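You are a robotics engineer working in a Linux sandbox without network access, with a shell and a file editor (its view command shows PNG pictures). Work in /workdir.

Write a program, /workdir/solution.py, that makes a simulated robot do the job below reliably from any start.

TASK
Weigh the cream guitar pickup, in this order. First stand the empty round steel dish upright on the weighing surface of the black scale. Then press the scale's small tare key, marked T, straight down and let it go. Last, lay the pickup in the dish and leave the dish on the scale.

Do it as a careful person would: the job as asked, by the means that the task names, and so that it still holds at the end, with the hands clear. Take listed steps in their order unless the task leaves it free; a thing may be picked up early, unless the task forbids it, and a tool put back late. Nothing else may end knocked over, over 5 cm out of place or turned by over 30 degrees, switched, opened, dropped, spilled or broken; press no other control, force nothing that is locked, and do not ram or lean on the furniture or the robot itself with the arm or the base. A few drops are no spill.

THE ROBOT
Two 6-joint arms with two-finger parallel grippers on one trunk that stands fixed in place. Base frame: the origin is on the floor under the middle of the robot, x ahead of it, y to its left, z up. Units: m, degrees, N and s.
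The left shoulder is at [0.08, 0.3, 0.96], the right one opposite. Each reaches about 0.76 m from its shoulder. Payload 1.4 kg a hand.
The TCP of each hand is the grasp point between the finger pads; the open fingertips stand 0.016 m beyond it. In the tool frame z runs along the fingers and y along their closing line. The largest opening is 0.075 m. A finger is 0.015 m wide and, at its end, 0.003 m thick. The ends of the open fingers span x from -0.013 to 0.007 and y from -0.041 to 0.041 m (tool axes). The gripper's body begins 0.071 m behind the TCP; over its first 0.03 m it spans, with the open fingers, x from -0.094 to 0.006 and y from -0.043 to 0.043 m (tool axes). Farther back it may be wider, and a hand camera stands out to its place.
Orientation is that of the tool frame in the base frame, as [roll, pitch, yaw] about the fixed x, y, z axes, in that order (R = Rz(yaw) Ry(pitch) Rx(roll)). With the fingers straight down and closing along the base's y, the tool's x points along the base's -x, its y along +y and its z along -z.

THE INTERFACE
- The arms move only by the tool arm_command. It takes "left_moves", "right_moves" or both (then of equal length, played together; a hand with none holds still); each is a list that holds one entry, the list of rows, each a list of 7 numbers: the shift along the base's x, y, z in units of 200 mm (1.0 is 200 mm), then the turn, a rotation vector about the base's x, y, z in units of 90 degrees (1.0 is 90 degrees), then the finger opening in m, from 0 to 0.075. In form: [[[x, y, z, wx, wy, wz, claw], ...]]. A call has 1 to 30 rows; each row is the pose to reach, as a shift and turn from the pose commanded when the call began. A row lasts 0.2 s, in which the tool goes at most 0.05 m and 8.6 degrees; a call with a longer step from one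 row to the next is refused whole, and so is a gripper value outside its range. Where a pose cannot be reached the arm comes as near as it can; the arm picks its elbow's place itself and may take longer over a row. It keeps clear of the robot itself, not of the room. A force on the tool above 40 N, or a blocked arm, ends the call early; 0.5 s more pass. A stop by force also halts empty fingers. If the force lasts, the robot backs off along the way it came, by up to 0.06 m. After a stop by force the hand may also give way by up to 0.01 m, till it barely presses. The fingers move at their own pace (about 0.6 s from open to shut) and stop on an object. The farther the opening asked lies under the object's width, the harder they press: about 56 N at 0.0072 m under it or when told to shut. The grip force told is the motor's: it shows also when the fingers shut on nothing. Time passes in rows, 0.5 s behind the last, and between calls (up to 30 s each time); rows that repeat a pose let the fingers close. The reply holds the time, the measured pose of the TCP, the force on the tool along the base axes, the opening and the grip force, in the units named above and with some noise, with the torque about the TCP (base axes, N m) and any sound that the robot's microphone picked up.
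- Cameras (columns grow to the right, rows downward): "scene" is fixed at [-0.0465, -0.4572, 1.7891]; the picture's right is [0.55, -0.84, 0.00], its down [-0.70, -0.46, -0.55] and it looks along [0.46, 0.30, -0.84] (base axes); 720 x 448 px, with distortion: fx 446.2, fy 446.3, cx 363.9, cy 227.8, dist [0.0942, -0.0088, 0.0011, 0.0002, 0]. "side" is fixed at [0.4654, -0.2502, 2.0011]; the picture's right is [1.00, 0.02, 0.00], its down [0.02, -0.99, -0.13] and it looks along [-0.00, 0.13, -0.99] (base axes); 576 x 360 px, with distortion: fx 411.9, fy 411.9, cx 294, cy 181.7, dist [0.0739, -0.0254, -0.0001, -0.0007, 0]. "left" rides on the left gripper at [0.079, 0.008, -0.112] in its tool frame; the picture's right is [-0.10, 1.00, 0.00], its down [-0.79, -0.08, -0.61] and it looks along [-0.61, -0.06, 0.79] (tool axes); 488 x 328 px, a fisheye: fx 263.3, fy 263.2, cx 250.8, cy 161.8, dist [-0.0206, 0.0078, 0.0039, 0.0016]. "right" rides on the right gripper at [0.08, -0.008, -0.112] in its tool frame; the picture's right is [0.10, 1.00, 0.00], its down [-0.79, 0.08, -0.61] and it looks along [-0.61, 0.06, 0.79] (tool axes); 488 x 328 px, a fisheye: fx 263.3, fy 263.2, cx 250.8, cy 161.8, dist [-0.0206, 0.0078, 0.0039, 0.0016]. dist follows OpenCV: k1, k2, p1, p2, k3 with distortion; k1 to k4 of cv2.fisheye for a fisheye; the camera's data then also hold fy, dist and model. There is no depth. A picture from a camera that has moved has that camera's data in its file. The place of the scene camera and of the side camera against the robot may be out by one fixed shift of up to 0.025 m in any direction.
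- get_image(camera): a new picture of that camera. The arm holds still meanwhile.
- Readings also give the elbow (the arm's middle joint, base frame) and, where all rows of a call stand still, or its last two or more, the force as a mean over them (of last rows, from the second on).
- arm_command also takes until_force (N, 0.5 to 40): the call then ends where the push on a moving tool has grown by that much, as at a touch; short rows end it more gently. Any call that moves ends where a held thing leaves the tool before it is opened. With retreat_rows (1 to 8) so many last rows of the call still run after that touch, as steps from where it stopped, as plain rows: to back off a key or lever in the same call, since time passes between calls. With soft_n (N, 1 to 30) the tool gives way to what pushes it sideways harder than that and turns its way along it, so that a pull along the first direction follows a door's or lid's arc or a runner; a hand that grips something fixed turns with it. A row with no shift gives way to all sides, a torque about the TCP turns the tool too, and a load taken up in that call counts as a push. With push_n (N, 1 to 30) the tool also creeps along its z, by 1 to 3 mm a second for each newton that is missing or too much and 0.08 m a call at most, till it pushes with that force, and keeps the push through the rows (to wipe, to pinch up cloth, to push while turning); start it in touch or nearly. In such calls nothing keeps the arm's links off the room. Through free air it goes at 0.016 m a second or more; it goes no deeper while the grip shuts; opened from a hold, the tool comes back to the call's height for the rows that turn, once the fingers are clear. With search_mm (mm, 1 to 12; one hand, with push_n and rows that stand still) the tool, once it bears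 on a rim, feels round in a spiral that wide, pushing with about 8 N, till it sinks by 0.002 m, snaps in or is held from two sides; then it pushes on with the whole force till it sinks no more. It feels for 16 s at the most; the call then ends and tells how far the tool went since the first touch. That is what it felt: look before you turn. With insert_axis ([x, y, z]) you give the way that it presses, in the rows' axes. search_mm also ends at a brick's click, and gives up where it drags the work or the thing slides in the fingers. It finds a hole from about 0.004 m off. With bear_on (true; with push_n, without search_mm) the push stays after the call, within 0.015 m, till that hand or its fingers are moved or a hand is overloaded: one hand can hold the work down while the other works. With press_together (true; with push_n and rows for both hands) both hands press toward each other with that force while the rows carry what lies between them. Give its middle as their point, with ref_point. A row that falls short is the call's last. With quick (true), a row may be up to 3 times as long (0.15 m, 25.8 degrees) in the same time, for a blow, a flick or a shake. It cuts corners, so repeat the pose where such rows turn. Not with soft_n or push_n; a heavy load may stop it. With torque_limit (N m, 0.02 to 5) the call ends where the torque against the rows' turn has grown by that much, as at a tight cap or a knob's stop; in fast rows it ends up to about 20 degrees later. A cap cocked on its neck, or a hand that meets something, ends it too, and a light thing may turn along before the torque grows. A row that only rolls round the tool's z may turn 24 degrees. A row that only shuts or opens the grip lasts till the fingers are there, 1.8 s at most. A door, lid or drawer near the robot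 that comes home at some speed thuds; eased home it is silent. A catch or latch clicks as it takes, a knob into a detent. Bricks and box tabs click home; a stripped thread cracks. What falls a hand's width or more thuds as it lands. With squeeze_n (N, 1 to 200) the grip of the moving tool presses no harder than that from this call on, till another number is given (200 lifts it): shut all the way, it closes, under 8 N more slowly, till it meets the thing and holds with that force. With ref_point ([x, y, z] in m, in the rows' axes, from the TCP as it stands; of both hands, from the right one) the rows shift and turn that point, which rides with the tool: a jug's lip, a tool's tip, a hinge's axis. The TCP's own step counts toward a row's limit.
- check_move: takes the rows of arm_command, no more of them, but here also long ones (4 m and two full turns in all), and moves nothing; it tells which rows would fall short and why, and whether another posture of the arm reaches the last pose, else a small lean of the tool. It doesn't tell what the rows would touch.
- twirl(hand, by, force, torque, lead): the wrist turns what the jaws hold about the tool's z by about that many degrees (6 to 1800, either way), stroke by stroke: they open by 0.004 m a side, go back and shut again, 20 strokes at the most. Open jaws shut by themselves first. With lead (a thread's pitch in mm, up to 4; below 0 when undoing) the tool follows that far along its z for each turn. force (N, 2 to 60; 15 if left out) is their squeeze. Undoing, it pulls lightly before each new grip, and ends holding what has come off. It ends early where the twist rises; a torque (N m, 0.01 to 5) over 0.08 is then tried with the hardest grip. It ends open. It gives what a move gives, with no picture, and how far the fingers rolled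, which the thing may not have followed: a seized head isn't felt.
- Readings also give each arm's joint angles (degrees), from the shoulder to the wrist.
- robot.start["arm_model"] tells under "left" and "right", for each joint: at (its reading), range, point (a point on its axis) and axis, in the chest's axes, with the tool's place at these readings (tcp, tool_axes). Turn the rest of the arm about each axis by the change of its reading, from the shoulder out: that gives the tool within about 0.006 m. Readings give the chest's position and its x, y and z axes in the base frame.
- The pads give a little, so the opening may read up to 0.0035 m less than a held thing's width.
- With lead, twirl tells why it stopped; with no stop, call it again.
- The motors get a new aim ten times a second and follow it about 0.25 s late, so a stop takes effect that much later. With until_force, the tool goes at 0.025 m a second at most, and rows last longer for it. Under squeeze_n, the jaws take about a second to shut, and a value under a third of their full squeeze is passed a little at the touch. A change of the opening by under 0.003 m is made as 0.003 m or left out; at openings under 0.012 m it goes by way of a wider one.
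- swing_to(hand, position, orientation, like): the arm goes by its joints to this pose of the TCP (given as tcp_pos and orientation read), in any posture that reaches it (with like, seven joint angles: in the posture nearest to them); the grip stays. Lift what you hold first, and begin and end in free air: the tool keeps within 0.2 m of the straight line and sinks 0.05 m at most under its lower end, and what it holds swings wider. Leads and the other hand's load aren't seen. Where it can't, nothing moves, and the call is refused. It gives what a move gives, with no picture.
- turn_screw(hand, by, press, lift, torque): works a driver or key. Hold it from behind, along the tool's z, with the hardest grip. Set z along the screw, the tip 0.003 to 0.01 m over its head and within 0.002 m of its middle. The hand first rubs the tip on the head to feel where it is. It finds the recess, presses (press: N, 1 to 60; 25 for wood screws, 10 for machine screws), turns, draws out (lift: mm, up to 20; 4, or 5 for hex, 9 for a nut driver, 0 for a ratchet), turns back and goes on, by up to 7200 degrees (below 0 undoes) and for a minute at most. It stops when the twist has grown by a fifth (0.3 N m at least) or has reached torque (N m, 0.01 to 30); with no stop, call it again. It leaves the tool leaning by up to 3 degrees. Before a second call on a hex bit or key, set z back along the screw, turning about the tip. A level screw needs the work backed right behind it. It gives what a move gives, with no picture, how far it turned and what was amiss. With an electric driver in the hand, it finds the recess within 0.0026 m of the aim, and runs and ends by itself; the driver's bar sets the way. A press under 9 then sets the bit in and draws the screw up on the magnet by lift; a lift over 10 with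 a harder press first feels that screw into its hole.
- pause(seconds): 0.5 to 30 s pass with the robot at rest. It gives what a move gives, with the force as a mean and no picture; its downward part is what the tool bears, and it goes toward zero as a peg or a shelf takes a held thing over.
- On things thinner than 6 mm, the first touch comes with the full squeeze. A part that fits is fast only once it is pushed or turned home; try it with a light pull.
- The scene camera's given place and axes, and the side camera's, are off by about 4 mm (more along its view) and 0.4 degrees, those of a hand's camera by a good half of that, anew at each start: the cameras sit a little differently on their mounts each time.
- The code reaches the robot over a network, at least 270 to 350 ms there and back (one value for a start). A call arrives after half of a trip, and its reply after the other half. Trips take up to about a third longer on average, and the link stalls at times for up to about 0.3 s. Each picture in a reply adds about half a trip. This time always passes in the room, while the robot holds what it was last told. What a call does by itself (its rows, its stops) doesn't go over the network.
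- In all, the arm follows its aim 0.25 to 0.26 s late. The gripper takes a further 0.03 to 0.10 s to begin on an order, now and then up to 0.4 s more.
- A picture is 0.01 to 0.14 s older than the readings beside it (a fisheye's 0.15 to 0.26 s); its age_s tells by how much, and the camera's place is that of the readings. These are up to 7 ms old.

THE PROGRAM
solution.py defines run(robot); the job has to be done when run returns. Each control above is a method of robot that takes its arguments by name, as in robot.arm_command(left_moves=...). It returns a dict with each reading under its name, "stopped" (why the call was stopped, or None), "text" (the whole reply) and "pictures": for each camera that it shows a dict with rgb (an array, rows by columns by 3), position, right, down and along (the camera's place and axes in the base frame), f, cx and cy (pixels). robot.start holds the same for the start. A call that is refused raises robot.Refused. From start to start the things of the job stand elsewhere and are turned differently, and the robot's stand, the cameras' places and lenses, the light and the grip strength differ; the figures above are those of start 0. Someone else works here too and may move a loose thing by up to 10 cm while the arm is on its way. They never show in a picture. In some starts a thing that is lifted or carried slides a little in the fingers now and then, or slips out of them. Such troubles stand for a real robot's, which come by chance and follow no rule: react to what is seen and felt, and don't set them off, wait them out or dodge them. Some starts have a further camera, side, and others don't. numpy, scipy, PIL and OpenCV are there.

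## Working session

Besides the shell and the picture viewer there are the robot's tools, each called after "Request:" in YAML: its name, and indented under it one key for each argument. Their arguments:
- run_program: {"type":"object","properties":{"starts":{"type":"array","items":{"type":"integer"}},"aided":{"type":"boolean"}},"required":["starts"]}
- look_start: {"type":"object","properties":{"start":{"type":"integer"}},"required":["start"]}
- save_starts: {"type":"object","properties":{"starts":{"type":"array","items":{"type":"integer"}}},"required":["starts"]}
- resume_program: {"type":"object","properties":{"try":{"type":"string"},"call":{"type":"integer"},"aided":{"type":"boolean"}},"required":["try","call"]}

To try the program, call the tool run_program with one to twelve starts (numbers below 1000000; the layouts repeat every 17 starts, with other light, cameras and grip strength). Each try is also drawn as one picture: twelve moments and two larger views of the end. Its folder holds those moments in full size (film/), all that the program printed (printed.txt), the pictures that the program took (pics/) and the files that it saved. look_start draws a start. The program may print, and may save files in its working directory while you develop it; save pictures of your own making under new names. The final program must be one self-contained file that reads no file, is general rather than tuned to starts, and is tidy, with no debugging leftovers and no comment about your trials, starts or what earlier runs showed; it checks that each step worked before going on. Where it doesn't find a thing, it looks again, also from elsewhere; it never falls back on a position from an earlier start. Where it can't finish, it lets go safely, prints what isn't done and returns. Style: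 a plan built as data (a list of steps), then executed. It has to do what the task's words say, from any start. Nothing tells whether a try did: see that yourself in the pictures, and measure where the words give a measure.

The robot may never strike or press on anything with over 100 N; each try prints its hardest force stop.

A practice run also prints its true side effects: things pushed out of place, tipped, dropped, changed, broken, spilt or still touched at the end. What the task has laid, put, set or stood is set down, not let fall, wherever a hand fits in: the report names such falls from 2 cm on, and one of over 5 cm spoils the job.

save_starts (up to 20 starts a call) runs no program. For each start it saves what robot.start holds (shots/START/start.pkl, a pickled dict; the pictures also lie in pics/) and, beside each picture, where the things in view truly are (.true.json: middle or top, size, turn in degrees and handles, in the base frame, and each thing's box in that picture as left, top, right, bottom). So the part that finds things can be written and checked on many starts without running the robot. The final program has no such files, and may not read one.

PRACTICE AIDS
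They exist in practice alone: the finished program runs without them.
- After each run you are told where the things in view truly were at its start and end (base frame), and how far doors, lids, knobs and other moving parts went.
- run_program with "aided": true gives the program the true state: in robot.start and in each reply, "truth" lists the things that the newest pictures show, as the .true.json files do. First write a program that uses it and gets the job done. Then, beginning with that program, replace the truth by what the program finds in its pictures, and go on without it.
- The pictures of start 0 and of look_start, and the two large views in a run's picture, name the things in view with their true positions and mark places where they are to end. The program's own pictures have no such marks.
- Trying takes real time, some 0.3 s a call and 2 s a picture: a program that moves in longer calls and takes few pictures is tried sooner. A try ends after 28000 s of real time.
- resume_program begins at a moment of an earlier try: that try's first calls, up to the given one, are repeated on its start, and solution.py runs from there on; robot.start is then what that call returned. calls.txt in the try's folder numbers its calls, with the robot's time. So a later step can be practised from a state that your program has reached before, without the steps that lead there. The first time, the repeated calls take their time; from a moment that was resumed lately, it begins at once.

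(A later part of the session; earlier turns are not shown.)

```bash
cd /workdir/dev; cat p2_vision.py p3_calibration.py
```

```text
# ---------------------------------------------------------------- pictures

class Lens:
    """A camera's projection: a pinhole with distortion, or a fisheye."""

    def __init__(self, picture):
        self.focal = np.array([picture["f"], picture.get("fy", picture["f"])])
        self.middle = np.array([picture["cx"], picture["cy"]])
        self.dist = np.array(picture.get("dist", np.zeros(5)), float)
        self.fisheye = picture.get("model") == "fisheye"
        self.size = np.array(picture["rgb"].shape[1::-1])

    def pixels(self, points):
        """Where points given in the camera's axes appear."""
        x, y, z = np.moveaxis(points, -1, 0)
        k = self.dist
        if self.fisheye:
            r = np.hypot(x, y) + 1e-12
            a = np.arctan2(r, z)
            gain = a * np.polyval([k[3], k[2], k[1], k[0], 1], a * a) / r
            u, v = x * gain, y * gain
        else:
            x, y = x / np.maximum(z, 1e-3), y / np.maximum(z, 1e-3)
            r2 = np.minimum(x * x + y * y, 2)
            gain = np.polyval([k[4], k[1], k[0], 1], r2)
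            u = x * gain + 2 * k[2] * x * y + k[3] * (r2 + 2 * x * x)
            v = y * gain + 2 * k[3] * x * y + k[2] * (r2 + 2 * y * y)
        return np.stack([u, v], -1) * self.focal + self.middle


def given_pose(picture):
    axes = np.array([picture["right"], picture["down"], picture["along"]]).T
    return Pose(np.array(picture["position"]), from_rotvec(to_rotvec(axes)))


def sample(image, uv):
    """The image's values at an array of pixel positions; 0 outside it."""
    flat = np.clip(uv, -9, 9999).astype(np.float32).reshape(-1, uv.shape[-2], 2)
    return cv2.remap(image, flat, None, cv2.INTER_LINEAR).reshape(uv.shape[:-1] + image.shape[2:])


def blurred(image, sigma):
    return cv2.GaussianBlur(image, (0, 0), sigma)


class View:
    """A picture, the pose it was taken from, and the images that the searches work on."""

    def __init__(self, picture, pose=None):
        self.lens = Lens(picture)
        self.pose = given_pose(picture) if pose is None else pose
        rgb = picture["rgb"].astype(np.float32)
        self.grey = blurred(rgb.mean(2), 0.6)
        self.cream = blurred(np.log(np.maximum(rgb[..., 0] + rgb[..., 1] - rgb[..., 2], 0) + 60), 0.6)
        smooth = blurred(np.log(rgb + 25), 0.8)
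        gy, gx = np.gradient(smooth, axis=(0, 1))
        tensor = blurred(np.dstack([(gx * gx - gy * gy).mean(2), 2 * (gx * gy).mean(2),
                                    (gx * gx + gy * gy).mean(2)]), 0.8)
        strength = np.sqrt(tensor[..., 2:]) + 1e-6
        self.edges = tensor[..., :2] / (strength * (strength + 0.025))  # doubled direction, length 0 to 1
        self.free = cv2.erode((blurred(rgb.max(2), 1.0) > 4).astype(np.float32), np.ones((7, 7)),
                              borderType=cv2.BORDER_CONSTANT, borderValue=0)

    def project(self, points):
        return self.lens.pixels(self.pose.local(points))

    def hide(self, points):
        """Leave out what lies behind the convex body with these corners."""
        hull = cv2.convexHull(self.project(points).astype(np.int32))
        cv2.fillConvexPoly(self.free, hull, 0)
        cv2.polylines(self.free, [hull], True, 0, 9)

    def sees(self, uv):
        return sample(self.free, uv) > 0.99


def maximise(score, x, spread, rounds=9, tries=160):
    """Climb a score that takes many parameter rows at once; returns the best row and its score."""
    rng = np.random.default_rng(0)
    best, shape = np.array(x, float), np.diag(np.array(spread, float))
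    for _ in range(rounds):
        rows = np.vstack([best, best + rng.standard_normal((tries, len(best))) @ shape.T])
        values = score(rows)
        order = np.argsort(-values)
        best, top = rows[order[0]], values[order[0]]
        good = rows[order[:tries // 10]] - best
        shape = np.linalg.cholesky(0.7 * good.T @ good / len(good) + 0.1 * shape @ shape.T)
    return best, top


def peaks(values, radius, count):
    """Indices of the highest local maxima of a 2D array."""
    values = values.astype(np.float32)
    local = (values >= cv2.dilate(values, np.ones((2 * radius + 1,) * 2))) & (values > 0)
    return sorted(map(tuple, np.argwhere(local)), key=lambda i: -values[i])[:count]


def area(middle, half, step, z):
    """A level, square grid of points."""
    steps = np.arange(-half, half + step / 2, step)
    x, y = np.meshgrid(middle[0] + steps, middle[1] + steps)
    return np.stack([x, y, np.full_like(x, z)], -1)


def box_distance(points, half, corner=0.0):
    """Signed distance from a box about the origin, in as many dimensions as half has."""
    d = np.abs(points[..., :len(half)]) - half + corner
    return np.linalg.norm(np.maximum(d, 0), axis=-1) + np.minimum(d.max(-1), 0) - corner


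class Pattern:
    """The light and dark of a thing's flat top, round one light patch (the anchor)."""

    def __init__(self, points, shades, weights, anchor, period):
        used = weights > 0
        self.points, self.shades, self.weights = points[used], shades[used], weights[used] / weights.sum()
        self.anchor, self.period = anchor, period

    def score(self, view, poses):
        """Correlation with the picture for each pose, lowered where much is hidden or pale."""
        uv = view.project(poses.carry(self.points))
        w = self.weights * view.sees(uv)
        seen = w.sum(-1)
        w = w / (seen[..., None] + 1e-9)
        a, b = (v - (w * v).sum(-1, keepdims=True) for v in (sample(view.cream, uv), self.shades))
        spread = ((w * a * a).sum(-1) + 0.04 ** 2) * ((w * b * b).sum(-1) + 0.03 ** 2)
        return (w * a * b).sum(-1) / np.sqrt(spread) * np.minimum(1, seen / 0.7)

    def find(self, view, middle, half, z):
        """(score, pose) of the likely places within a square, best first, for a thing standing at height z."""
        points = area(middle, half, 0.003, z + self.anchor[2])
        uv = view.project(points)
        seen, shade = view.sees(uv).astype(np.float32), sample(view.cream, uv)
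        inner, outer = (blurred(shade * seen, s) / (blurred(seen, s) + 1e-6) for s in (3.5, 10))

        def poses(rows):
            placed = standing(rows[..., 0], rows[..., 1], z, rows[..., 2])
            return placed.shifted(-apply(placed.R, self.anchor * [1, 1, 0]))

        found = []
        for i in peaks((inner - outer - 0.03) * seen, 7, 4 + int(30 * half)):
            rows = np.stack(grid(points[i][0] + [-0.007, 0, 0.007], points[i][1] + [-0.007, 0, 0.007],
                                 np.arange(0, self.period, 12)), -1)
            values = self.score(view, poses(rows))
            if values.max() > 0.35:
                best, value = maximise(lambda r: self.score(view, poses(r)), rows[values.argmax()],
                                       [0.004, 0.004, 6], rounds=7, tries=80)
                found.append((value, poses(best)))
        return sorted(found, key=lambda hit: -hit[0])


def scale_pattern(laden):
    """A pale display on a black slab; when laden, without the part that the dish may hide."""
    points = area([0, 0], 0.126, 0.006, SCALE_HEIGHT).reshape(-1, 3)
    body = box_distance(points, SCALE_HALF, SCALE_CORNER)
    display = box_distance(points - DISPLAY_MIDDLE, DISPLAY_HALF)
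    shades = np.where(display < 0, 1.0, np.where(body < 0, 0.0, 0.5))
    weights = np.where(display < 0.012, 8.0, 1.0) * (body < 0.016)
    if laden:
        weights *= points[:, 0] < DISPLAY_MIDDLE[0] + 0.028
    return Pattern(points, shades, weights, DISPLAY_MIDDLE, 360)


def pickup_pattern():
    """Two cream bobbins side by side, each with six dark poles."""
    half = PICKUP_HALF[1] / 2
    x, y = grid((np.arange(-12, 12) + 0.5) * POLE_PITCH / 3, (np.arange(-8, 8) + 0.5) * half / 2.5)
    points = np.stack([x, y, np.full_like(x, PICKUP_HEIGHT)], -1)
    bobbin = box_distance(np.stack([x, np.abs(y) - half], -1), np.array([PICKUP_HALF[0], half]), half)
    pole = (np.abs(x) < 3 * POLE_PITCH) & (np.hypot(x % POLE_PITCH - POLE_PITCH / 2, np.abs(y) - half) < 0.002)
    shades = np.where(pole, 0.4, np.clip(0.5 - bobbin / 0.002, 0, 1))
    shades[(np.abs(y) < half / 2) & (np.abs(x) < PICKUP_HALF[0] - half)] = 1.0
    return Pattern(points, shades, 1.0 * (bobbin < 0.007), np.array([0, 0, PICKUP_HEIGHT]), 180)


def ring(radius, z, count):
    a = np.linspace(0, 2 * np.pi, count, endpoint=False)
    return np.stack([radius * np.cos(a), radius * np.sin(a), np.full(count, z)], -1)


class DishOutline:
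    """The dish is known by two circles: its rim, and the edge of its floor."""

    @staticmethod
    def score(view, poses, count=48):
        """How well edges in the picture run along the two circles, for each pose."""
        eye = poses.inverse().at(view.pose.p)[..., None, :]
        total = weight = 0
        for circle in (DISH_RIM, DISH_FLOOR):
            points = ring(*circle, count)
            uv = view.project(poses.carry(points))
            tx, ty = np.moveaxis(unit(np.roll(uv, -1, -2) - np.roll(uv, 1, -2)), -1, 0)
            edge = sample(view.edges, uv)
            seen = view.sees(uv)
            if circle is DISH_FLOOR:
                share = (DISH_RIM[1] - circle[1]) / np.maximum(eye[..., 2:] - circle[1], 1e-3)
                seen &= np.linalg.norm((points + (eye - points) * share)[..., :2], axis=-1) < DISH_WALL[0]
            total = total + (seen * (edge[..., 0] * (ty * ty - tx * tx) - edge[..., 1] * 2 * tx * ty)).sum(-1)
            weight = weight + seen.sum(-1)
        return total / np.maximum(weight, 1.1 * count)

    def find(self, view, middle, half, z):
        """(score, pose) of the likely places within a square, best first, for a dish standing at height z."""
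        points = area(middle, half, 0.003 if view.lens.fisheye else 0.005, z)
        values = np.array([self.score(view, standing(*row.T, 0), 24) for row in points])
        found = []
        for i in peaks(values, 5, 4):
            best, value = maximise(lambda r: self.score(view, standing(r[:, 0], r[:, 1], z, 0)),
                                   points[i][:2], [0.004, 0.004], rounds=5, tries=60)
            found.append((value, standing(*best, z, 0)))
        return sorted(found, key=lambda hit: -hit[0])


SCALE, LADEN_SCALE, PICKUP, DISH = scale_pattern(False), scale_pattern(True), pickup_pattern(), DishOutline()


# ---------------------------------------------------------------- calibration

Edges = namedtuple("Edges", "points tangents bright")  # bright: the direction toward the lighter side


def edges_along(lines, fractions):
    """Edge points on straight lines, each line given as (start, end, direction of the lighter side)."""
    rows = [(a + t * (b - a), unit(b - a), bright) for a, b, bright in lines for t in fractions]
    return Edges(*np.array(rows, float).transpose(1, 0, 2))


def box_sides(middle, half, corner, outward):
    """The four straight sides of a level box with round corners."""
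    lines = []
    for across, along in ((X_AXIS, Y_AXIS), (Y_AXIS, X_AXIS), (-X_AXIS, Y_AXIS), (-Y_AXIS, X_AXIS)):
        centre, reach = middle + across * np.append(half, 0), along * np.append(half - corner, 0)
        lines.append((centre - reach, centre + reach, outward * across))
    return lines


def finger_edges(opening):
    lines = []
    for side in (-1, 1):
        back, front = ((c + Y_AXIS * opening / 2) * [1, side, 1] for c in (FINGER_BACK, FINGER_FRONT))
        outward = side * Y_AXIS
        lines += [(back[0], back[1], outward), (back[1], back[2], outward), (front[0], front[1], -outward)]
    return edges_along(lines, np.linspace(0.12, 0.75, 7))


DISPLAY_EDGES = edges_along(box_sides(DISPLAY_MIDDLE, DISPLAY_HALF, 0.003, -1), np.linspace(0, 1, 9))
OUTLINE_EDGES = edges_along(box_sides(UP * SCALE_HEIGHT, SCALE_HALF, SCALE_CORNER, 1), np.linspace(0, 1, 16))


def find_edges(view, placed, edges, reach):
    """Search some pixels across each edge; returns the pixels, the normals and which edges were found."""
    uv = view.lens.pixels(placed.at(edges.points))
    tangent = unit(view.lens.pixels(placed.at(edges.points + 1e-3 * edges.tangents)) - uv)
    normal = tangent[:, ::-1] * [-1, 1]
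    lighter = view.lens.pixels(placed.at(edges.points + 1e-3 * edges.bright)) - uv
    normal *= np.sign((lighter * normal).sum(-1, keepdims=True))
    steps = np.arange(-reach, reach + 0.01, 0.25)
    across = uv[:, None] + steps[:, None] * normal[:, None]
    profile = np.mean([sample(view.grey, across + k * tangent[:, None]) for k in (-1.5, 0, 1.5)], axis=0)
    slope = cv2.GaussianBlur(np.gradient(profile, 0.25, axis=1), (0, 0), 2, sigmaY=0.01)
    best = slope.argmax(1)
    uv = uv + steps[best, None] * normal
    return uv, normal, (slope.max(1) > 4) & (best > 0) & (best < len(steps) - 1) & view.sees(uv)


class Calibration:
    """A Kalman filter for what lies between the arm's readings and what its camera sees.

    Its state: the joints' offsets, the error of the camera's mount, the scale's x, y, z and yaw,
    and the slack that the offsets leave unexplained in the present posture.
    """

    JOINTS, MOUNT, SCALE, SLACK = slice(0, 6), slice(6, 12), slice(12, 16), slice(16, 22)
    SPREAD = np.array([1.5] * 6 + [0.003] * 3 + [0.3] * 3 + [0.05, 0.05, 0.004, 20] + [0.001] * 3 + [0.25] * 3)
    PIXEL_NOISE = 0.6

    def __init__(self, chain, mount):
        self.chain, self.given_mount = chain, mount
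        self.state = np.zeros(len(self.SPREAD))
        self.state[self.SCALE] = [0, 0, BENCH_HEIGHT, 0]
        self.covariance = np.diag(self.SPREAD ** 2)

    def mount(self, state):
        return self.given_mount @ offset(state[..., self.MOUNT])

    def tool(self, joints, state):
        return self.chain.forward(joints + state[..., self.JOINTS]) @ offset(state[..., self.SLACK])

    def camera(self, joints, state):
        return self.tool(joints, state) @ self.mount(state)

    def scale(self, state):
        return standing(*np.moveaxis(state[..., self.SCALE], -1, 0))

    def forget(self, part, value):
        """Begin anew with a part of the state."""
        part = np.arange(len(self.state))[part]
        self.state[part] = value
        self.covariance[part, :] = self.covariance[:, part] = 0
        self.covariance[part, part] = self.SPREAD[part] ** 2

    def fit(self, view, placed, rounds, state):
        """Match edges to the picture; placed(state) gives their frame in the camera's axes.

        Returns the new state, its covariance and the number of edge points that agree with it.
        """
        prior, steps = np.linalg.inv(self.covariance), self.SPREAD * 1e-3
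        for edges, reach in rounds:
            uv, normal, found = find_edges(view, placed(state), edges, reach)
            for _ in range(4):
                trials = placed(state + np.vstack([0 * steps, np.diag(steps)]))
                misses = ((view.lens.pixels(trials.carry(edges.points)) - uv) * normal).sum(-1)
                miss, slopes = misses[0], (misses[1:] - misses[0]) / steps[:, None]
                weighted = slopes * found / (1 + (miss / max(0.5, reach / 5)) ** 2) / self.PIXEL_NOISE ** 2
                information = prior + weighted @ slopes.T
                state = state - np.linalg.solve(information, weighted @ miss + prior @ (state - self.state))
        return state, np.linalg.inv(information), int((found & (np.abs(miss) < 1)).sum())

    def learn_mount(self, view, opening):
        """The outline of the open fingers tells how the camera sits on the hand."""
        edges = finger_edges(opening)
        state, covariance, agreeing = self.fit(view, lambda s: self.mount(s).inverse(),
                                               [(edges, reach) for reach in (8, 5, 3, 2)], self.state)
        if agreeing > 0.6 * len(edges.points):
            self.state, self.covariance = state, covariance
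        return agreeing > 0.6 * len(edges.points)

    def learn_scale(self, view, joints, guess):
        """Match the scale's display and outline, which lie about at the guess; tells whether that worked."""
        eye = guess.local(view.pose.p)
        averted = ((OUTLINE_EDGES.points - eye) * OUTLINE_EDGES.bright).sum(-1) > 0.01
        both = Edges(*(np.vstack([a, b[averted]]) for a, b in zip(DISPLAY_EDGES, OUTLINE_EDGES)))
        rounds = [(DISPLAY_EDGES, 6), (DISPLAY_EDGES, 4)] + [(both, reach) for reach in (14, 8, 4, 2)]
        start = self.state.copy()
        start[self.SCALE] = [*guess.p, guess.yaw]
        moved = copy.deepcopy(self)
        moved.forget(self.SCALE.start + np.array([0, 1, 3]), [*guess.p[:2], guess.yaw])
        for belief in (self, moved):
            state, covariance, agreeing = belief.fit(
                view, lambda s: self.camera(joints, s).inverse() @ self.scale(s), rounds, start)
            change = state - belief.state
            if agreeing >= 30 and change @ np.linalg.solve(belief.covariance, change) < 40:
                self.state, self.covariance = state, covariance
                return True
        return False
```

```bash
cd /workdir/dev; cat p4_arm.py p5_room.py
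```

```text
# ---------------------------------------------------------------- the arm

def lattice(spans):
    return np.stack(grid(*spans), -1)


def finger_sections(opening, side):
    return [(lattice(section) + Y_AXIS * opening / 2) * [1, side, 1] for section in FINGER_SECTIONS]


def hand_parts(opening):
    """The corners of the convex parts of the hand that its camera sees."""
    fingers = [finger_sections(opening, side) for side in (-1, 1)]
    return [np.vstack(finger[i:i + 2]) for finger in fingers for i in (0, 1)] + [lattice(BODY)]


def hand_points(opening):
    """Points all over the hand, for judging clearance."""
    fingers = [finger_sections(opening, side) for side in (-1, 1)]
    edges = [np.linspace(finger[i], finger[i + 1], 7).reshape(-1, 3) for finger in fingers for i in (0, 1)]
    return np.vstack(edges + [lattice(part) for part in (BODY, CAMERA, CAMERA_STALK)])


def between(a, b, fractions):
    """Poses on the straight way from a to b."""
    t = np.asarray(fractions, float)[:, None]
    return Pose(a.p + t * (b.p - a.p), from_rotvec(t * to_rotvec(b.R @ a.R.T)) @ a.R)


def apart(a, b):
    """The distance and the angle between poses."""
    cosine = (np.sum(a.R * b.R, axis=(-1, -2)) - 1) / 2
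    return np.linalg.norm(a.p - b.p, axis=-1), np.degrees(np.arccos(np.clip(cosine, -1, 1)))


def fractions(a, b, step=0.025):
    """How to divide the way from a to b into rows."""
    distance, angle = apart(a, b)
    count = int(max(distance / step, angle / 5)) + 1
    return np.arange(1, count + 1) / count


class Arm:
    """The working arm, in true poses: the calibration turns them into readings and back."""

    ROWS = 28

    def __init__(self, robot):
        self.robot, self.reading = robot, robot.start
        self.chain = Chain(robot.start)
        mount = self.read_pose.inverse() @ given_pose(robot.start["pictures"][HAND])
        self.calibration = Calibration(self.chain, mount)
        self.opening = WIDE_OPEN

    @property
    def read_pose(self):
        angles = self.reading[HAND + "_orientation"]
        return Pose(np.array(self.reading[HAND + "_tcp_pos"]),
                    Rotation.from_euler("xyz", angles, degrees=True).as_matrix())

    @property
    def joints(self):
        return self.chain.inverse(self.read_pose)[0]

    @property
    def pose(self):
        return self.calibration.tool(self.joints, self.calibration.state)

    @property
    def camera(self):
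        return self.calibration.camera(self.joints, self.calibration.state)

    @property
    def gap(self):
        return self.reading[HAND + "_finger_gap"]

    @property
    def push(self):
        """The upward force on the tool, with the joints' friction in it."""
        return self.reading[HAND + "_ft_force"][2]

    def solve(self, poses):
        """The joint readings at which the tool has these poses, and the degrees left to a limit."""
        state = self.calibration.state
        return self.chain.inverse(poses @ offset(state[Calibration.SLACK]).inverse(), state[Calibration.JOINTS])

    def command(self, rows, **options):
        """One call; tells whether it ran to its end."""
        rows = np.column_stack([rows, np.full(len(rows), self.opening)])
        self.reading = self.robot.arm_command(**{HAND + "_moves": [rows.tolist()]}, **options)
        return self.reading["stopped"] is None

    def follow(self, poses, **options):
        """Go along poses. Rows count from the reading, so each call also makes up for the arm's lag."""
        goals = self.chain.forward(self.solve(poses)[0])
        for first in range(0, len(goals.p), self.ROWS):
            part, now = goals.take(slice(first, first + self.ROWS)), self.read_pose
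            rows = np.hstack([(part.p - now.p) / 0.2, to_rotvec(part.R @ now.R.T) / 90])
            if not self.command(np.vstack([rows, rows[[-1, -1]]]), **options):
                return False
        return True

    def move(self, goal, step=0.025, **options):
        """Go straight to a pose."""
        return self.follow(between(self.pose, goal, fractions(self.pose, goal, step)), **options)

    def settle(self, goal, tolerance=0.0015, **options):
        """Go straight to a pose and make up for sag and friction; tells whether the tool got there."""
        for _ in range(5):
            distance, angle = apart(self.pose, goal)
            if max(distance, 0.001 * angle) < tolerance:
                return True
            if not self.move(goal, 0.012, **options):
                return False
        return apart(self.pose, goal)[0] < 3 * tolerance

    def nudge(self, shift, rows=2, **options):
        """Shift the command, whatever the reading is."""
        shifts = np.linspace(0, shift, rows + 1)[[*range(1, rows + 1), rows, rows]]
        return self.command(np.hstack([shifts / 0.2, 0 * shifts]), **options)

    def grip(self, opening, **options):
        self.opening = opening
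        self.command(np.zeros((5, 6)), **options)


# ---------------------------------------------------------------- the bench and what stands on it

DISH_POINTS = np.vstack([ring(*circle, 16) for circle in (DISH_RIM, DISH_FLOOR, DISH_FOOT)])
PICKUP_POINTS = np.vstack([lattice([np.linspace(-1, 1, 5) * PICKUP_HALF[0], np.array([-1, 1]) * PICKUP_HALF[1],
                                    (0, PICKUP_HEIGHT)]), lattice([(-PICKUP_TABS, PICKUP_TABS), (0,), (0,)])])


def scale_distance(points):
    return box_distance(points, np.append(SCALE_HALF, SCALE_HEIGHT))


def dish_distance(points):
    """Distance from the dish's wall."""
    section = np.stack([np.hypot(points[..., 0], points[..., 1]), points[..., 2]], -1) - DISH_FLOOR
    wall = DISH_WALL - DISH_FLOOR
    nearest = np.clip(section @ wall / (wall @ wall), 0, 1)[..., None] * wall
    return np.linalg.norm(section - nearest, axis=-1)


def pickup_distance(points):
    return box_distance(points, np.append(PICKUP_HALF, PICKUP_HEIGHT))


Thing = namedtuple("Thing", "finder least_score points distance")
THINGS = {
    "scale": Thing(SCALE, 0.6, lattice([np.array([-1, 1]) * half for half in SCALE_HALF] + [(0,)]), scale_distance),
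    "dish": Thing(DISH, 0.36, DISH_POINTS, dish_distance),
    "pickup": Thing(PICKUP, 0.7, PICKUP_POINTS, pickup_distance),
}


class Room:
    """Where the things are believed to be. What lies behind them is unknown, so the hand keeps out of there."""

    def __init__(self):
        self.bench = BENCH_HEIGHT
        self.poses = {}
        self.depth = 0.0  # how far ahead the bench is known to be free

    def put(self, name, pose):
        self.poses[name] = pose
        if name != "scale" and pose.p[2] < self.bench + SCALE_HEIGHT / 2:
            self.depth = max(self.depth, pose.carry(THINGS[name].points)[:, 0].max())

    def support(self, point):
        """The height of what a thing at this place stands on."""
        on_scale = "scale" in self.poses and box_distance(self.poses["scale"].local(point), SCALE_HALF) < 0
        return self.bench + SCALE_HEIGHT * on_scale

    def room_ahead(self, points):
        room = max(self.depth, NEAR_DEPTH) - points[..., 0]
        if "scale" in self.poses:
            room = np.maximum(room, -box_distance(self.poses["scale"].local(points), SCALE_HALF + 0.02))
        return room

    def crowding(self, points, margins, ignore):
        """0 where all points keep their margins, 1 where one touches something."""
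        distances = [THINGS[name].distance(pose.local(points))
                     for name, pose in self.poses.items() if name not in ignore]
        if "bench" not in ignore:
            distances.append(points[..., 2] - self.bench)
        distances.append(self.room_ahead(points) + margins)
        return np.maximum(1 - np.min(distances, axis=0) / margins, 0).max(-1)


# ---------------------------------------------------------------- choosing poses

def leaning(tilt=0.0, side=0.0, roll=0.0):
    """Fingers down, rolled about themselves, then leant sideways and tilted toward +x."""
    return turn(Y_AXIS, -tilt) @ turn(X_AXIS, side) @ turn(UP, roll) @ FINGERS_DOWN


def raised(poses, height):
    """Poses drawn back, half upward and half along the fingers, till they are that much higher."""
    way = UP - poses.R[..., 2]
    return poses.shifted(way * height / way[..., 2:])


def stacked(*poses):
    return Pose(np.stack([pose.p for pose in poses]), np.stack([pose.R for pose in poses]))


class Planner:
    """Picks tool poses from candidates. A strain of 0 is comfortable; from 1 on a pose is impossible."""

    def __init__(self, arm, room):
        self.arm, self.room = arm, room

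    def strain(self, poses, opening, margin, ignore=(), load=None):
        """How near poses come to the arm's limits or to things; load is the points of a held thing."""
        joints, spare = self.arm.solve(poses)
        strain = np.maximum(1 - spare / 5, 0)
        able = strain < 1
        hand = hand_points(opening) if load is None else np.vstack([hand_points(opening), load])
        wrist = self.arm.chain.forward(joints[able] * [1, 1, 1, 1, 1, 0]).carry(lattice(WRIST))
        margins = margin + 0.04 * np.linalg.norm(np.vstack([hand, lattice(WRIST)]), axis=-1)
        points = np.concatenate([poses.take(able).carry(hand), wrist], axis=-2)
        strain[able] = np.hypot(strain[able], self.room.crowding(points, margins, ignore))
        return strain

    def approach_strain(self, poses, height, *args, **options):
        """The worst strain on the way down to poses."""
        strain = self.strain(poses, *args, **options)
        for share in (1, 0.6, 0.3):
            able = strain < 1
            strain[able] = np.maximum(strain[able],
                                      self.strain(raised(poses.take(able), share * height), *args, **options))
        return strain

    @staticmethod
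    def cost(strain, dislike=0.0):
        return np.where(strain < 0.8, 8 * strain ** 2 + dislike, np.inf)

    @staticmethod
    def best(costs, what):
        if not np.isfinite(costs.min()):
            raise Trouble(f"there is no way to {what}")
        return costs.argmin()

    def facing(self, point):
        return turn(UP, self.arm.chain.bearing(point))

    def travel(self, goal, ignore=(), load=None):
        """Go to a pose by the joints, arched as much as is needed to stay clear."""
        arm = self.arm
        start, end = arm.joints, arm.solve(goal)[0]
        count = int(max(apart(arm.pose, goal)[0] / 0.025, np.abs(end - start).sum() / 7,
                        apart(arm.pose, goal)[1] / 5)) + 2
        t = np.linspace(0, 1, count + 1)[1:, None]
        direct = arm.calibration.tool(start + t * (end - start), arm.calibration.state)
        arches = np.array([0, 0.02, 0.04, 0.07])
        ways = [raised(direct, arch * np.sin(np.pi * t)) for arch in arches]
        strains = [np.mean(self.strain(way, arm.opening, 0.025, ignore, load) ** 4) ** 0.25 for way in ways]
        if not arm.follow(ways[np.argmin(strains + arches)]):
            raise Trouble(f"the arm was stopped on its way: {arm.reading['stopped']}")

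    def withdraw(self):
        """Take the hand away from the bench."""
        self.travel(Pose(WAITING_PLACE, self.facing(WAITING_PLACE) @ leaning(15)))

    def viewpoint(self, target, roll):
        """A pose, rolled about as asked, from which the target shows clear of the fingers."""
        tilt, side, rolls, distance = grid(range(0, 50, 5), (-20, -10, 0, 10, 20), roll + np.arange(-45, 46, 15),
                                           (0.23, 0.26))
        R = self.facing(target) @ leaning(tilt, side, rolls)
        mount = self.arm.calibration.given_mount
        sight = mount.R @ unit([0, -0.33, 1])
        poses = Pose(target - apply(R, mount.p + distance[:, None] * sight), R)
        dislike = 3 * (1 + apply(R, sight)[:, 2]) + np.abs(rolls - roll) / 60 + np.abs(side) / 100
        return poses.take(self.best(self.cost(self.strain(poses, WIDE_OPEN, 0.03), dislike), "look there"))

    def dish_poses(self, dish, hold, ignore):
        """The best tool pose for the dish to be at a pose with this hold, whichever way it is turned; its cost."""
        yaws = np.arange(-90, 91, 10.0)
        turned = turn(UP, self.arm.chain.bearing(dish.p) - dish.yaw + yaws)
        poses = dish @ Pose(np.zeros((len(yaws), 3)), turned) @ hold
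        costs = self.cost(self.approach_strain(poses, DISH_HOVER, DISH_OPENING, 0.006, ignore), np.abs(yaws) / 90)
        return poses.take(costs.argmin()), costs.min()

    def dish_grasp(self, dish, goal):
        """A pinch of the dish's wall that serves both where it stands and where it is to go."""
        grasps, costs = [], []
        for roll, lean, extra in zip(*grid((-90, 90), (10, 20, 28, 35), (0, 4, 8))):
            wall = np.array([-DISH_WALL[0], 0, DISH_WALL[1]]) + 0.007 * leaning(DISH_FLARE)[:, 2]
            hold = Pose(wall, turn(Y_AXIS, -DISH_FLARE - extra) @ turn(UP, roll) @ leaning(lean))
            (grasp, here), (_, there) = (self.dish_poses(pose, hold, ["dish"]) for pose in (dish, goal))
            grasps.append(grasp)
            costs.append(here + there + abs(lean - 20) / 40 + extra / 4)
        return grasps[self.best(np.array(costs), "take the dish")]

    def key_pose(self, key):
        """A pose that sets the tip of the shut fingers on the key."""
        tilt, roll = grid(range(14, 40, 3), range(-45, 46, 15))
        R = self.facing(key) @ turn(UP, roll) @ leaning(tilt)
        poses = Pose(key - apply(R, FINGERTIP), R)
        strain = self.approach_strain(poses, KEY_HOVER, 0, 0.008, ["scale"])
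        return poses.take(self.best(self.cost(strain, tilt / 20 + np.abs(roll) / 60), "reach the key"))

    def pickup_rest(self, dish, hold):
        """The best tool pose for the pickup to lie in the dish with this hold, and its cost."""
        ahead, aside, yaw, tip = grid((-0.012, -0.006, 0, 0.006, 0.012), (-0.008, 0, 0.008), range(-90, 91, 15),
                                      (-6, -3, 0, 3, 6))
        facing = self.facing(dish.p)
        R = facing @ turn(UP, yaw) @ turn(Y_AXIS, -tip)
        lift = DISH_INSIDE + PICKUP_TABS * np.abs(np.sin(np.radians(tip)))
        poses = Pose(dish.p + np.stack([ahead, aside, lift], -1) @ facing.T, R) @ hold
        strain = self.approach_strain(poses, DISH_CLEARING, PICKUP_RELEASE, 0.004, ["pickup"])
        dislike = np.hypot(ahead, aside) / 0.015 + np.abs(yaw) / 120 + np.abs(tip) / 4
        costs = self.cost(strain, dislike)
        return poses.take(costs.argmin()), costs.min()

    def pickup_grasp(self, pickup, dish):
        """A grip across the pickup that serves both where it lies and in the dish; None if there is none."""
        flip, skew, cant = grid((0, 180), (-14, -7, 0, 7, 14), (-10, -5, 0, 5, 10))
        grasps, costs = [], []
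        for lean, back in zip(*grid((10, 20, 28, 34, 40), (0, 0.007, 0.014))):
            hold = Pose(np.array([-back, 0, PICKUP_GRIP_HEIGHT]), leaning(lean))
            hold = hold.shifted(-apply(hold.R, FINGERTIP))
            R = turn(UP, flip + skew) @ turn(X_AXIS, cant)
            lift = UP * (PICKUP_OPENING / 2 * np.abs(np.sin(np.radians(cant))))[:, None]
            poses = pickup @ Pose(lift, R) @ hold
            strain = self.approach_strain(poses, PICKUP_HOVER, PICKUP_OPENING, 0.002, ["pickup"])
            here = self.cost(strain, (skew / 10) ** 2 + (cant / 6) ** 2 + back / 0.015 + abs(lean - 20) / 30)
            grasps.append(poses.take(here.argmin()))
            costs.append(here.min() + self.pickup_rest(dish, hold)[1] if here.min() < np.inf else np.inf)
        return grasps[np.argmin(costs)], min(costs)
```

```bash
cd /workdir/dev; cat p6_eyes.py p7_steps.py debug.py lib.py
```

```text
# ---------------------------------------------------------------- finding things

class Eyes:
    """Finds things with the cameras and keeps the room's record of them."""

    def __init__(self, robot, arm, room, planner):
        self.robot, self.arm, self.room, self.planner = robot, arm, room, planner
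        self.fixed_views = {name: View(picture) for name, picture in robot.start["pictures"].items()
                            if name in FIXED_CAMERAS}
        arm.calibration.learn_mount(View(robot.start["pictures"][HAND]), arm.gap)

    def picture(self, camera):
        return self.robot.get_image(camera=camera)["pictures"][camera]

    def look(self, dish=None):
        """A view from the hand. If it shows the scale, past the dish, it improves the calibration."""
        arm = self.arm
        arm.calibration.forget(Calibration.SLACK, 0)
        view = View(self.picture(HAND), arm.camera)
        for part in hand_parts(arm.gap):
            view.hide(arm.pose.carry(part))
        self.scale_seen = "scale" in self.room.poses and self.sight_scale(
            view, self.room.poses["scale"].at(DISPLAY_MIDDLE), 0.03, dish or self.room.poses.get("dish"))
        return view

    def sight_scale(self, view, middle, half, dish):
        """Measure the scale if its display lies within a square of the view; tells whether it does."""
        calibration, past = self.arm.calibration, copy.deepcopy(view)
        if dish is not None:
            past.hide(dish.carry(DISH_POINTS))
        hits = sorted((hit for pattern in (SCALE, LADEN_SCALE) for hit in pattern.find(past, middle, half, self.room.bench)),
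                      key=lambda hit: -hit[0])
        if not any(score > THINGS["scale"].least_score and abs(pose.yaw) < 90 and calibration.learn_scale(past, self.arm.joints, pose)
                   for score, pose in hits[:2]):
            return False
        scale = calibration.scale(calibration.state)
        self.room.bench, view.pose = scale.p[2], self.arm.camera
        self.room.put("scale", scale)
        return True

    def spot(self, name, view, near, half):
        """The pose of a thing if the view shows it within a square round a point, else None."""
        thing, room = THINGS[name], self.room
        if name == "scale":
            found = self.scale_seen or self.sight_scale(view, near, half + 0.05, room.poses.get("dish"))
            return room.poses["scale"] if found else None
        levels = {room.support(point) for point in area(near, half, half / 2, 0).reshape(-1, 3)}
        hits = [hit for z in levels for hit in thing.finder.find(view, near, half, z)
                if room.support(hit[1].p) == z]
        score, pose = max(hits, key=lambda hit: hit[0], default=(0, None))
        if score < thing.least_score:
            return None
        room.put(name, pose)
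        return pose

    def suggestions(self, name):
        """Places that the fixed cameras suggest; those that they agree on come first."""
        thing = THINGS[name]
        hits = [(score / thing.least_score, pose.p) for view in self.fixed_views.values()
                for score, pose in thing.finder.find(view, BENCH_MIDDLE, BENCH_HALF[1], self.room.bench)
                if box_distance(pose.p - BENCH_MIDDLE, BENCH_HALF) < 0]
        rated = [(sum(other ** 4 for other, at in hits if flat_distance(at, place) < 0.06), place)
                 for _, place in hits]
        places = []
        for _, place in sorted(rated, key=lambda pair: -pair[0]):
            if all(flat_distance(place, earlier) > 0.06 for earlier in places):
                places.append(place)
        return places[:3]

    def places(self, name):
        """Where to look for a thing: where it was, where the fixed cameras suggest, then all over the bench."""
        if name in self.room.poses:
            yield self.room.poses.pop(name).p
        else:
            yield from self.suggestions(name)[:1]
        self.planner.withdraw()
        self.fixed_views = {camera: View(self.picture(camera)) for camera in self.fixed_views}
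        yield from self.suggestions(name)
        for y in np.linspace(-0.75, 0.75, 5) * BENCH_HALF[1]:
            yield BENCH_MIDDLE + y * Y_AXIS

    def look_at(self, place, roll=0):
        self.planner.travel(self.planner.viewpoint(np.append(place[:2], self.room.support(place)), roll))
        return self.look()

    def locate(self, name):
        """Find a thing and measure it from a good viewpoint."""
        for place in self.places(name):
            for _ in range(3):
                pose = self.spot(name, self.look_at(place), place, 0.13)
                if pose is None:
                    break
                if flat_distance(pose.p, place) < 0.05:
                    return pose
                place = pose.p
        raise Trouble(f"the {name} is nowhere to be seen")

    def dish_near(self, view, pose):
        """The dish's score and pose, not taken to be level, near an expected pose."""
        def poses(rows):
            return pose @ offset(np.hstack([rows, 0 * rows[..., :1]]))

        row, score = maximise(lambda rows: DISH.score(view, poses(rows), 72), np.zeros(5),
                              [0.004, 0.004, 0.004, 3, 3], rounds=14, tries=200)
        return score, poses(row)


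# ---------------------------------------------------------------- the job

class Job:
    def __init__(self, robot):
        self.arm, self.room = Arm(robot), Room()
        self.planner = Planner(self.arm, self.room)
        self.eyes = Eyes(robot, self.arm, self.room, self.planner)

    def get_ready(self):
        arm = self.arm
        arm.move(arm.pose.shifted(UP * (BENCH_HEIGHT + 0.095 - arm.pose.p[2])))
        self.planner.withdraw()
        scale = self.eyes.locate("scale")
        for roll in (-70, 70):
            self.eyes.look_at(scale.at(DISPLAY_MIDDLE / 2), roll)
        self.eyes.locate("pickup")

    def probe(self, steps, step=0.002):
        for i in range(steps):
            self.arm.nudge(-UP * step, 1)

    def move_dish(self):
        arm, room, planner, eyes = self.arm, self.room, self.planner, self.eyes
        dish = eyes.locate("dish")
        goal = room.poses["scale"] @ standing(*PAN_MIDDLE, 0)
        grasp = planner.dish_grasp(dish, goal)
        planner.travel(raised(grasp, DISH_HOVER))
        arm.grip(DISH_OPENING)
        arm.settle(raised(grasp, DISH_HOVER))
        view = eyes.look()
        seen = eyes.spot("dish", view, dish.p, 0.03)
        eyes.dish_near(view, seen)
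        grasp = grasp.shifted(seen.p - dish.p)
        dish = standing(*seen.p, Pose(0, np.eye(3)).yaw + angle_about(UP, X_AXIS, seen.p - grasp.p))
        arm.settle(raised(grasp, 0.02))
        arm.settle(grasp)
        arm.grip(0.0)
        hold = dish.inverse() @ arm.pose
        arm.settle(raised(arm.pose, DISH_CARRY), 0.003)
        expected = arm.pose @ hold.inverse()
        score, dish = eyes.dish_near(eyes.look(expected), expected)
        hold = dish.inverse() @ arm.pose
        rest, _ = planner.dish_poses(goal, hold, ["dish"])
        above = (rest @ hold.inverse()).shifted(UP * (DISH_CARRY - SCALE_HEIGHT))
        arm.follow(between(dish, above, fractions(dish, above, 0.02)) @ hold)
        arm.settle(above @ hold, 0.003)
        expected = arm.pose @ hold.inverse()
        score, dish = eyes.dish_near(eyes.look(expected), expected)
        hold = dish.inverse() @ arm.pose
        goal = room.poses["scale"] @ standing(*PAN_MIDDLE, 0)
        rest, _ = planner.dish_poses(goal, hold, ["dish"])
        arm.settle(rest.shifted(UP * 0.015))
        arm.settle(rest.shifted(UP * 0.007))
        self.probe(7, 0.004)
        arm.nudge(UP * 0.008)
        arm.grip(DISH_OPENING * 0.7)
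        room.put("dish", goal)
        arm.move(raised(arm.pose, DISH_HOVER), 0.012)
        arm.opening = WIDE_OPEN
        eyes.locate("dish")

    def press_key(self):
        arm, room, planner, eyes = self.arm, self.room, self.planner, self.eyes
        press = planner.key_pose(room.poses["scale"].at(KEY_TOP))
        arm.opening = 0.0
        planner.travel(press.shifted(UP * KEY_HOVER))
        arm.settle(press.shifted(UP * KEY_HOVER))
        eyes.look()
        press = planner.key_pose(room.poses["scale"].at(KEY_TOP))
        arm.settle(press.shifted(UP * 0.02))
        eyes.look()
        press = planner.key_pose(room.poses["scale"].at(KEY_TOP))
        arm.settle(press.shifted(UP * 0.007))
        self.probe(5, 0.004)
        arm.move(press.shifted(UP * KEY_HOVER))
        eyes.look()
        arm.opening = WIDE_OPEN

    def move_pickup(self):
        arm, room, planner, eyes = self.arm, self.room, self.planner, self.eyes
        pickup = eyes.locate("pickup")
        grasp, cost = planner.pickup_grasp(pickup, room.poses["dish"])
        if cost > 4:
            return
        arm.opening = PICKUP_OPENING
        planner.travel(raised(grasp, PICKUP_HOVER))
        arm.settle(raised(grasp, PICKUP_HOVER))
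        seen = eyes.spot("pickup", eyes.look(), pickup.p, 0.03)
        arm.settle(raised(grasp, 0.02))
        arm.settle(grasp)
        arm.grip(0.0)
        eyes.look()
        if (pickup.inverse() @ arm.pose).R[0, 2] < 0:
            pickup = pickup @ standing(0, 0, 0, 180)
        hold = pickup.inverse() @ arm.pose
        arm.settle(raised(arm.pose, PICKUP_HOVER), 0.003)
        eyes.look()
        rest, _ = planner.pickup_rest(room.poses["dish"], hold)
        planner.travel(raised(rest, DISH_CLEARING), ["pickup"], hold.inverse().carry(PICKUP_POINTS))
        arm.settle(raised(rest, DISH_CLEARING), 0.003)
        eyes.look()
        arm.settle(raised(rest, 0.025))
        arm.settle(raised(rest, 0.007))
        self.probe(5, 0.004)
        arm.nudge(UP * 0.008)
        arm.grip(PICKUP_RELEASE)
        arm.move(raised(arm.pose, DISH_CLEARING), 0.012)
        arm.opening = WIDE_OPEN
        room.put("pickup", rest @ hold.inverse())
        eyes.look_at(room.poses["dish"].p)
        eyes.look_at(room.poses["dish"].p, 60)
        planner.withdraw()


def run(robot):
    job = Job(robot)
    job.get_ready()
    job.move_dish()
    job.press_key()
    job.move_pickup()


# ======== development logging (not part of the final program)
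import functools, pickle as _pickle, traceback as _tb, time as _time
_LOG, _REC = open("dbg.txt", "w"), []
np.set_printoptions(linewidth=220, suppress=True, precision=1)
_TRUTH, _CMD = {}, []
def _say(*a):
    print(*a, file=_LOG, flush=True)
def _mm(v):
    return np.round(np.asarray(v) * 1e3, 1)
class _Robot:
    def __init__(self, robot):
        self._r, self.start, self.Refused, self.n = robot, robot.start, robot.Refused, 0
        self._truth(robot.start)
    def _truth(self, reply):
        for o in reply.get("truth") or []:
            _TRUTH[o["name"]] = o
    def __getattr__(self, name):
        def call(**kw):
            self.n += 1
            reply = getattr(self._r, name)(**kw)
            self._truth(reply)
            return reply
        return call
def _wrap(cls, name, after):
    f = getattr(cls, name, None)
    if f is None: return
    @functools.wraps(f)
    def g(self, *a, **k):
        out = f(self, *a, **k)
        after(self, out, *a, **k)
        return out
    setattr(cls, name, g)
def _cmd(arm, out, rows, **k):
    r = arm.reading
    _CMD.append(dict(n=arm.robot.n, rows=np.array(rows), k=k, read=tuple(arm.read_pose), joints=r["right_joint angles"], F=r["right_ft_force"], T=r["right_ft_torque"], gap=r["right_finger_gap"], stopped=r["stopped"], t=r["time"]))
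    extra = [l for l in r["text"].split("\n") if not l.startswith(("left", "right", "chest", "time", "truth")) and l.strip()]
    _say(f"  #{arm.robot.n} t{r['time']:.0f} n{len(rows)} d{_mm(rows[-1][:3] * .2)} p{_mm(arm.pose.p)} F{np.array(r['right_ft_force'])} gap {r['right_finger_gap']*1e3:.1f}/{r['right_grasp_force']:.0f}", k or "", r["stopped"] or "", " ".join(extra)[:200])
def _settle(arm, out, goal, *a, **k):
    _say(f" settle {out} err {_mm(arm.pose.p - goal.p)} {to_rotvec(arm.pose.R @ goal.R.T)} q {arm.joints}")
_NAMES = {"dish": "steel parts dish", "pickup": "cream humbucker pickup", "scale": "bench scale"}
def _err(name, pose, room):
    t, pan = _TRUTH.get(_NAMES[name]), _TRUTH.get("bench scale pan")
    if t is None or pan is None or "scale" not in room.poses: return ""
    shift = room.poses["scale"].at(PAN_MIDDLE) - np.array(pan["top"])
    mid = pose.at(UP * {"dish": .021, "pickup": .009, "scale": .009}[name])
    return f"ERR {_mm(mid - shift - t['centre'])} yaw {wrapped(pose.yaw - t.get('yaw', 0), 180):.1f} true tilt {t.get('tilt')}"
def _look(eyes, view, *a, **k):
    c = eyes.arm.calibration
    _say(f"LOOK #{eyes.robot.n} scale_seen {eyes.scale_seen} q {c.state[:6]} scale {_mm(c.state[12:15])} {c.state[15]:.1f} slack {_mm(c.state[16:19])}")
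    _REC.append(dict(n=eyes.robot.n, picture=eyes._last, joints=eyes.arm.joints, state=c.state.copy(), camera=tuple(view.pose), tool=tuple(eyes.arm.pose), gap=eyes.arm.gap, truth=copy.deepcopy(_TRUTH), things={k: tuple(v) for k, v in eyes.room.poses.items()}))
def _picture(eyes, out, camera):
    eyes._last = out
def _spot(eyes, pose, name, view, *a, **k):
    if pose is None: return _say(f"SPOT {name} None")
    _say(f"SPOT {name} {_mm(pose.p)} {pose.yaw:.1f} score {float(THINGS[name].finder.score(view, pose)):.2f}", _err(name, pose, eyes.room))
def _near(eyes, out, view, pose):
    _say(f"NEAR score {out[0]:.2f} {_mm(out[1].p)} tilt {out[1].tilt:.1f} vs expected {_mm(out[1].p - pose.p)} {to_rotvec(out[1].R @ pose.R.T)}", _err("dish", out[1], eyes.room))
_wrap(Arm, "command", _cmd); _wrap(Arm, "settle", _settle)
_wrap(Eyes, "picture", _picture); _wrap(Eyes, "look", _look); _wrap(Eyes, "spot", _spot); _wrap(Eyes, "dish_near", _near)
_wrap(Planner, "pickup_grasp", lambda p, out, *a, **k: _say(f"GRASP cost {out[1]:.1f}"))
def _enter(name):
    f = getattr(Job, name)
    @functools.wraps(f)
    def g(self, *a, **k):
        _say(f"== {name}")
        try:
            out = f(self, *a, **k)
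        except Trouble as e:
            _say(f"== {name} TROUBLE {e}"); raise
        if isinstance(out, (bool, np.bool_)): _say(f"== {name} -> {out}")
        return out
    setattr(Job, name, g)
for _n in [n for n in vars(Job) if not n.startswith("_") and callable(vars(Job)[n])]:
    _enter(_n)
_run = run
def run(robot):
    try:
        _run(_Robot(robot))
    except Exception:
        _say(_tb.format_exc()); print("CRASH", _tb.format_exc()[-300:])
    finally:
        _pickle.dump(_REC, open("looks.pkl", "wb"))
        _pickle.dump((_CMD, {k: v for k, v in robot.start.items() if k != "pictures"}), open("cmds.pkl", "wb"))
import pickle,sys,os,glob,time
HERE=os.path.dirname(os.path.abspath(__file__))
exec(''.join(open(f'{HERE}/{f}').read() for f in ('p1_head.py','p2_vision.py','p3_calibration.py','p4_arm.py','p5_room.py','p6_eyes.py')))
from sheet import sheet
np.set_printoptions(linewidth=220,suppress=True,precision=2)
def looks(run):
    d=glob.glob(f'/workdir/runs/{run}')[0]
    return pickle.load(open(d+'/looks.pkl','rb'))
def view_of(L,hide=True):
    v=View(L['picture'],Pose(*L['camera']))
    if hide:
        for part in hand_parts(L['gap']): v.hide(Pose(*L['tool']).carry(part))
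    return v
def true_pose(L,name):
    t=L['truth'].get({'dish':'steel parts dish','pickup':'cream humbucker pickup'}[name]); pan=L['truth'].get('bench scale pan')
    if t is None or 'scale' not in L['things']: return None
    shift=Pose(*L['things']['scale']).at(PAN_MIDDLE)-pan['top']
    return standing(*(np.array(t['centre'])+shift-UP*{'dish':.021,'pickup':.009}[name]),t['yaw']+Pose(*L['things']['scale']).yaw)
def show(L,k=1.,dots=True):
    im=cv2.resize(L['picture']['rgb'][...,::-1],None,fx=k,fy=k,interpolation=cv2.INTER_CUBIC); v=view_of(L)
    if dots:
        for name,p in L['things'].items():
            pts=THINGS[name].points if name!='scale' else np.vstack([OUTLINE_EDGES.points[::3],KEY_TOP])
            for u in v.project(Pose(*p).carry(pts)):
                if np.abs(u).max()<2000: cv2.circle(im,tuple(((u+.5)*k).astype(int).tolist()),1,(0,255,0),-1)
    cv2.putText(im,f"#{L['n']}",(5,15),0,.5,(0,255,255),1); return im
if __name__=='__main__':
    Ls=looks(sys.argv[1]); ns=[int(a) for a in sys.argv[4:]]
    sheet([show(L,float(sys.argv[3])) for L in Ls if not ns or L['n'] in ns],'/workdir/view/s.png',int(sys.argv[2]))
```

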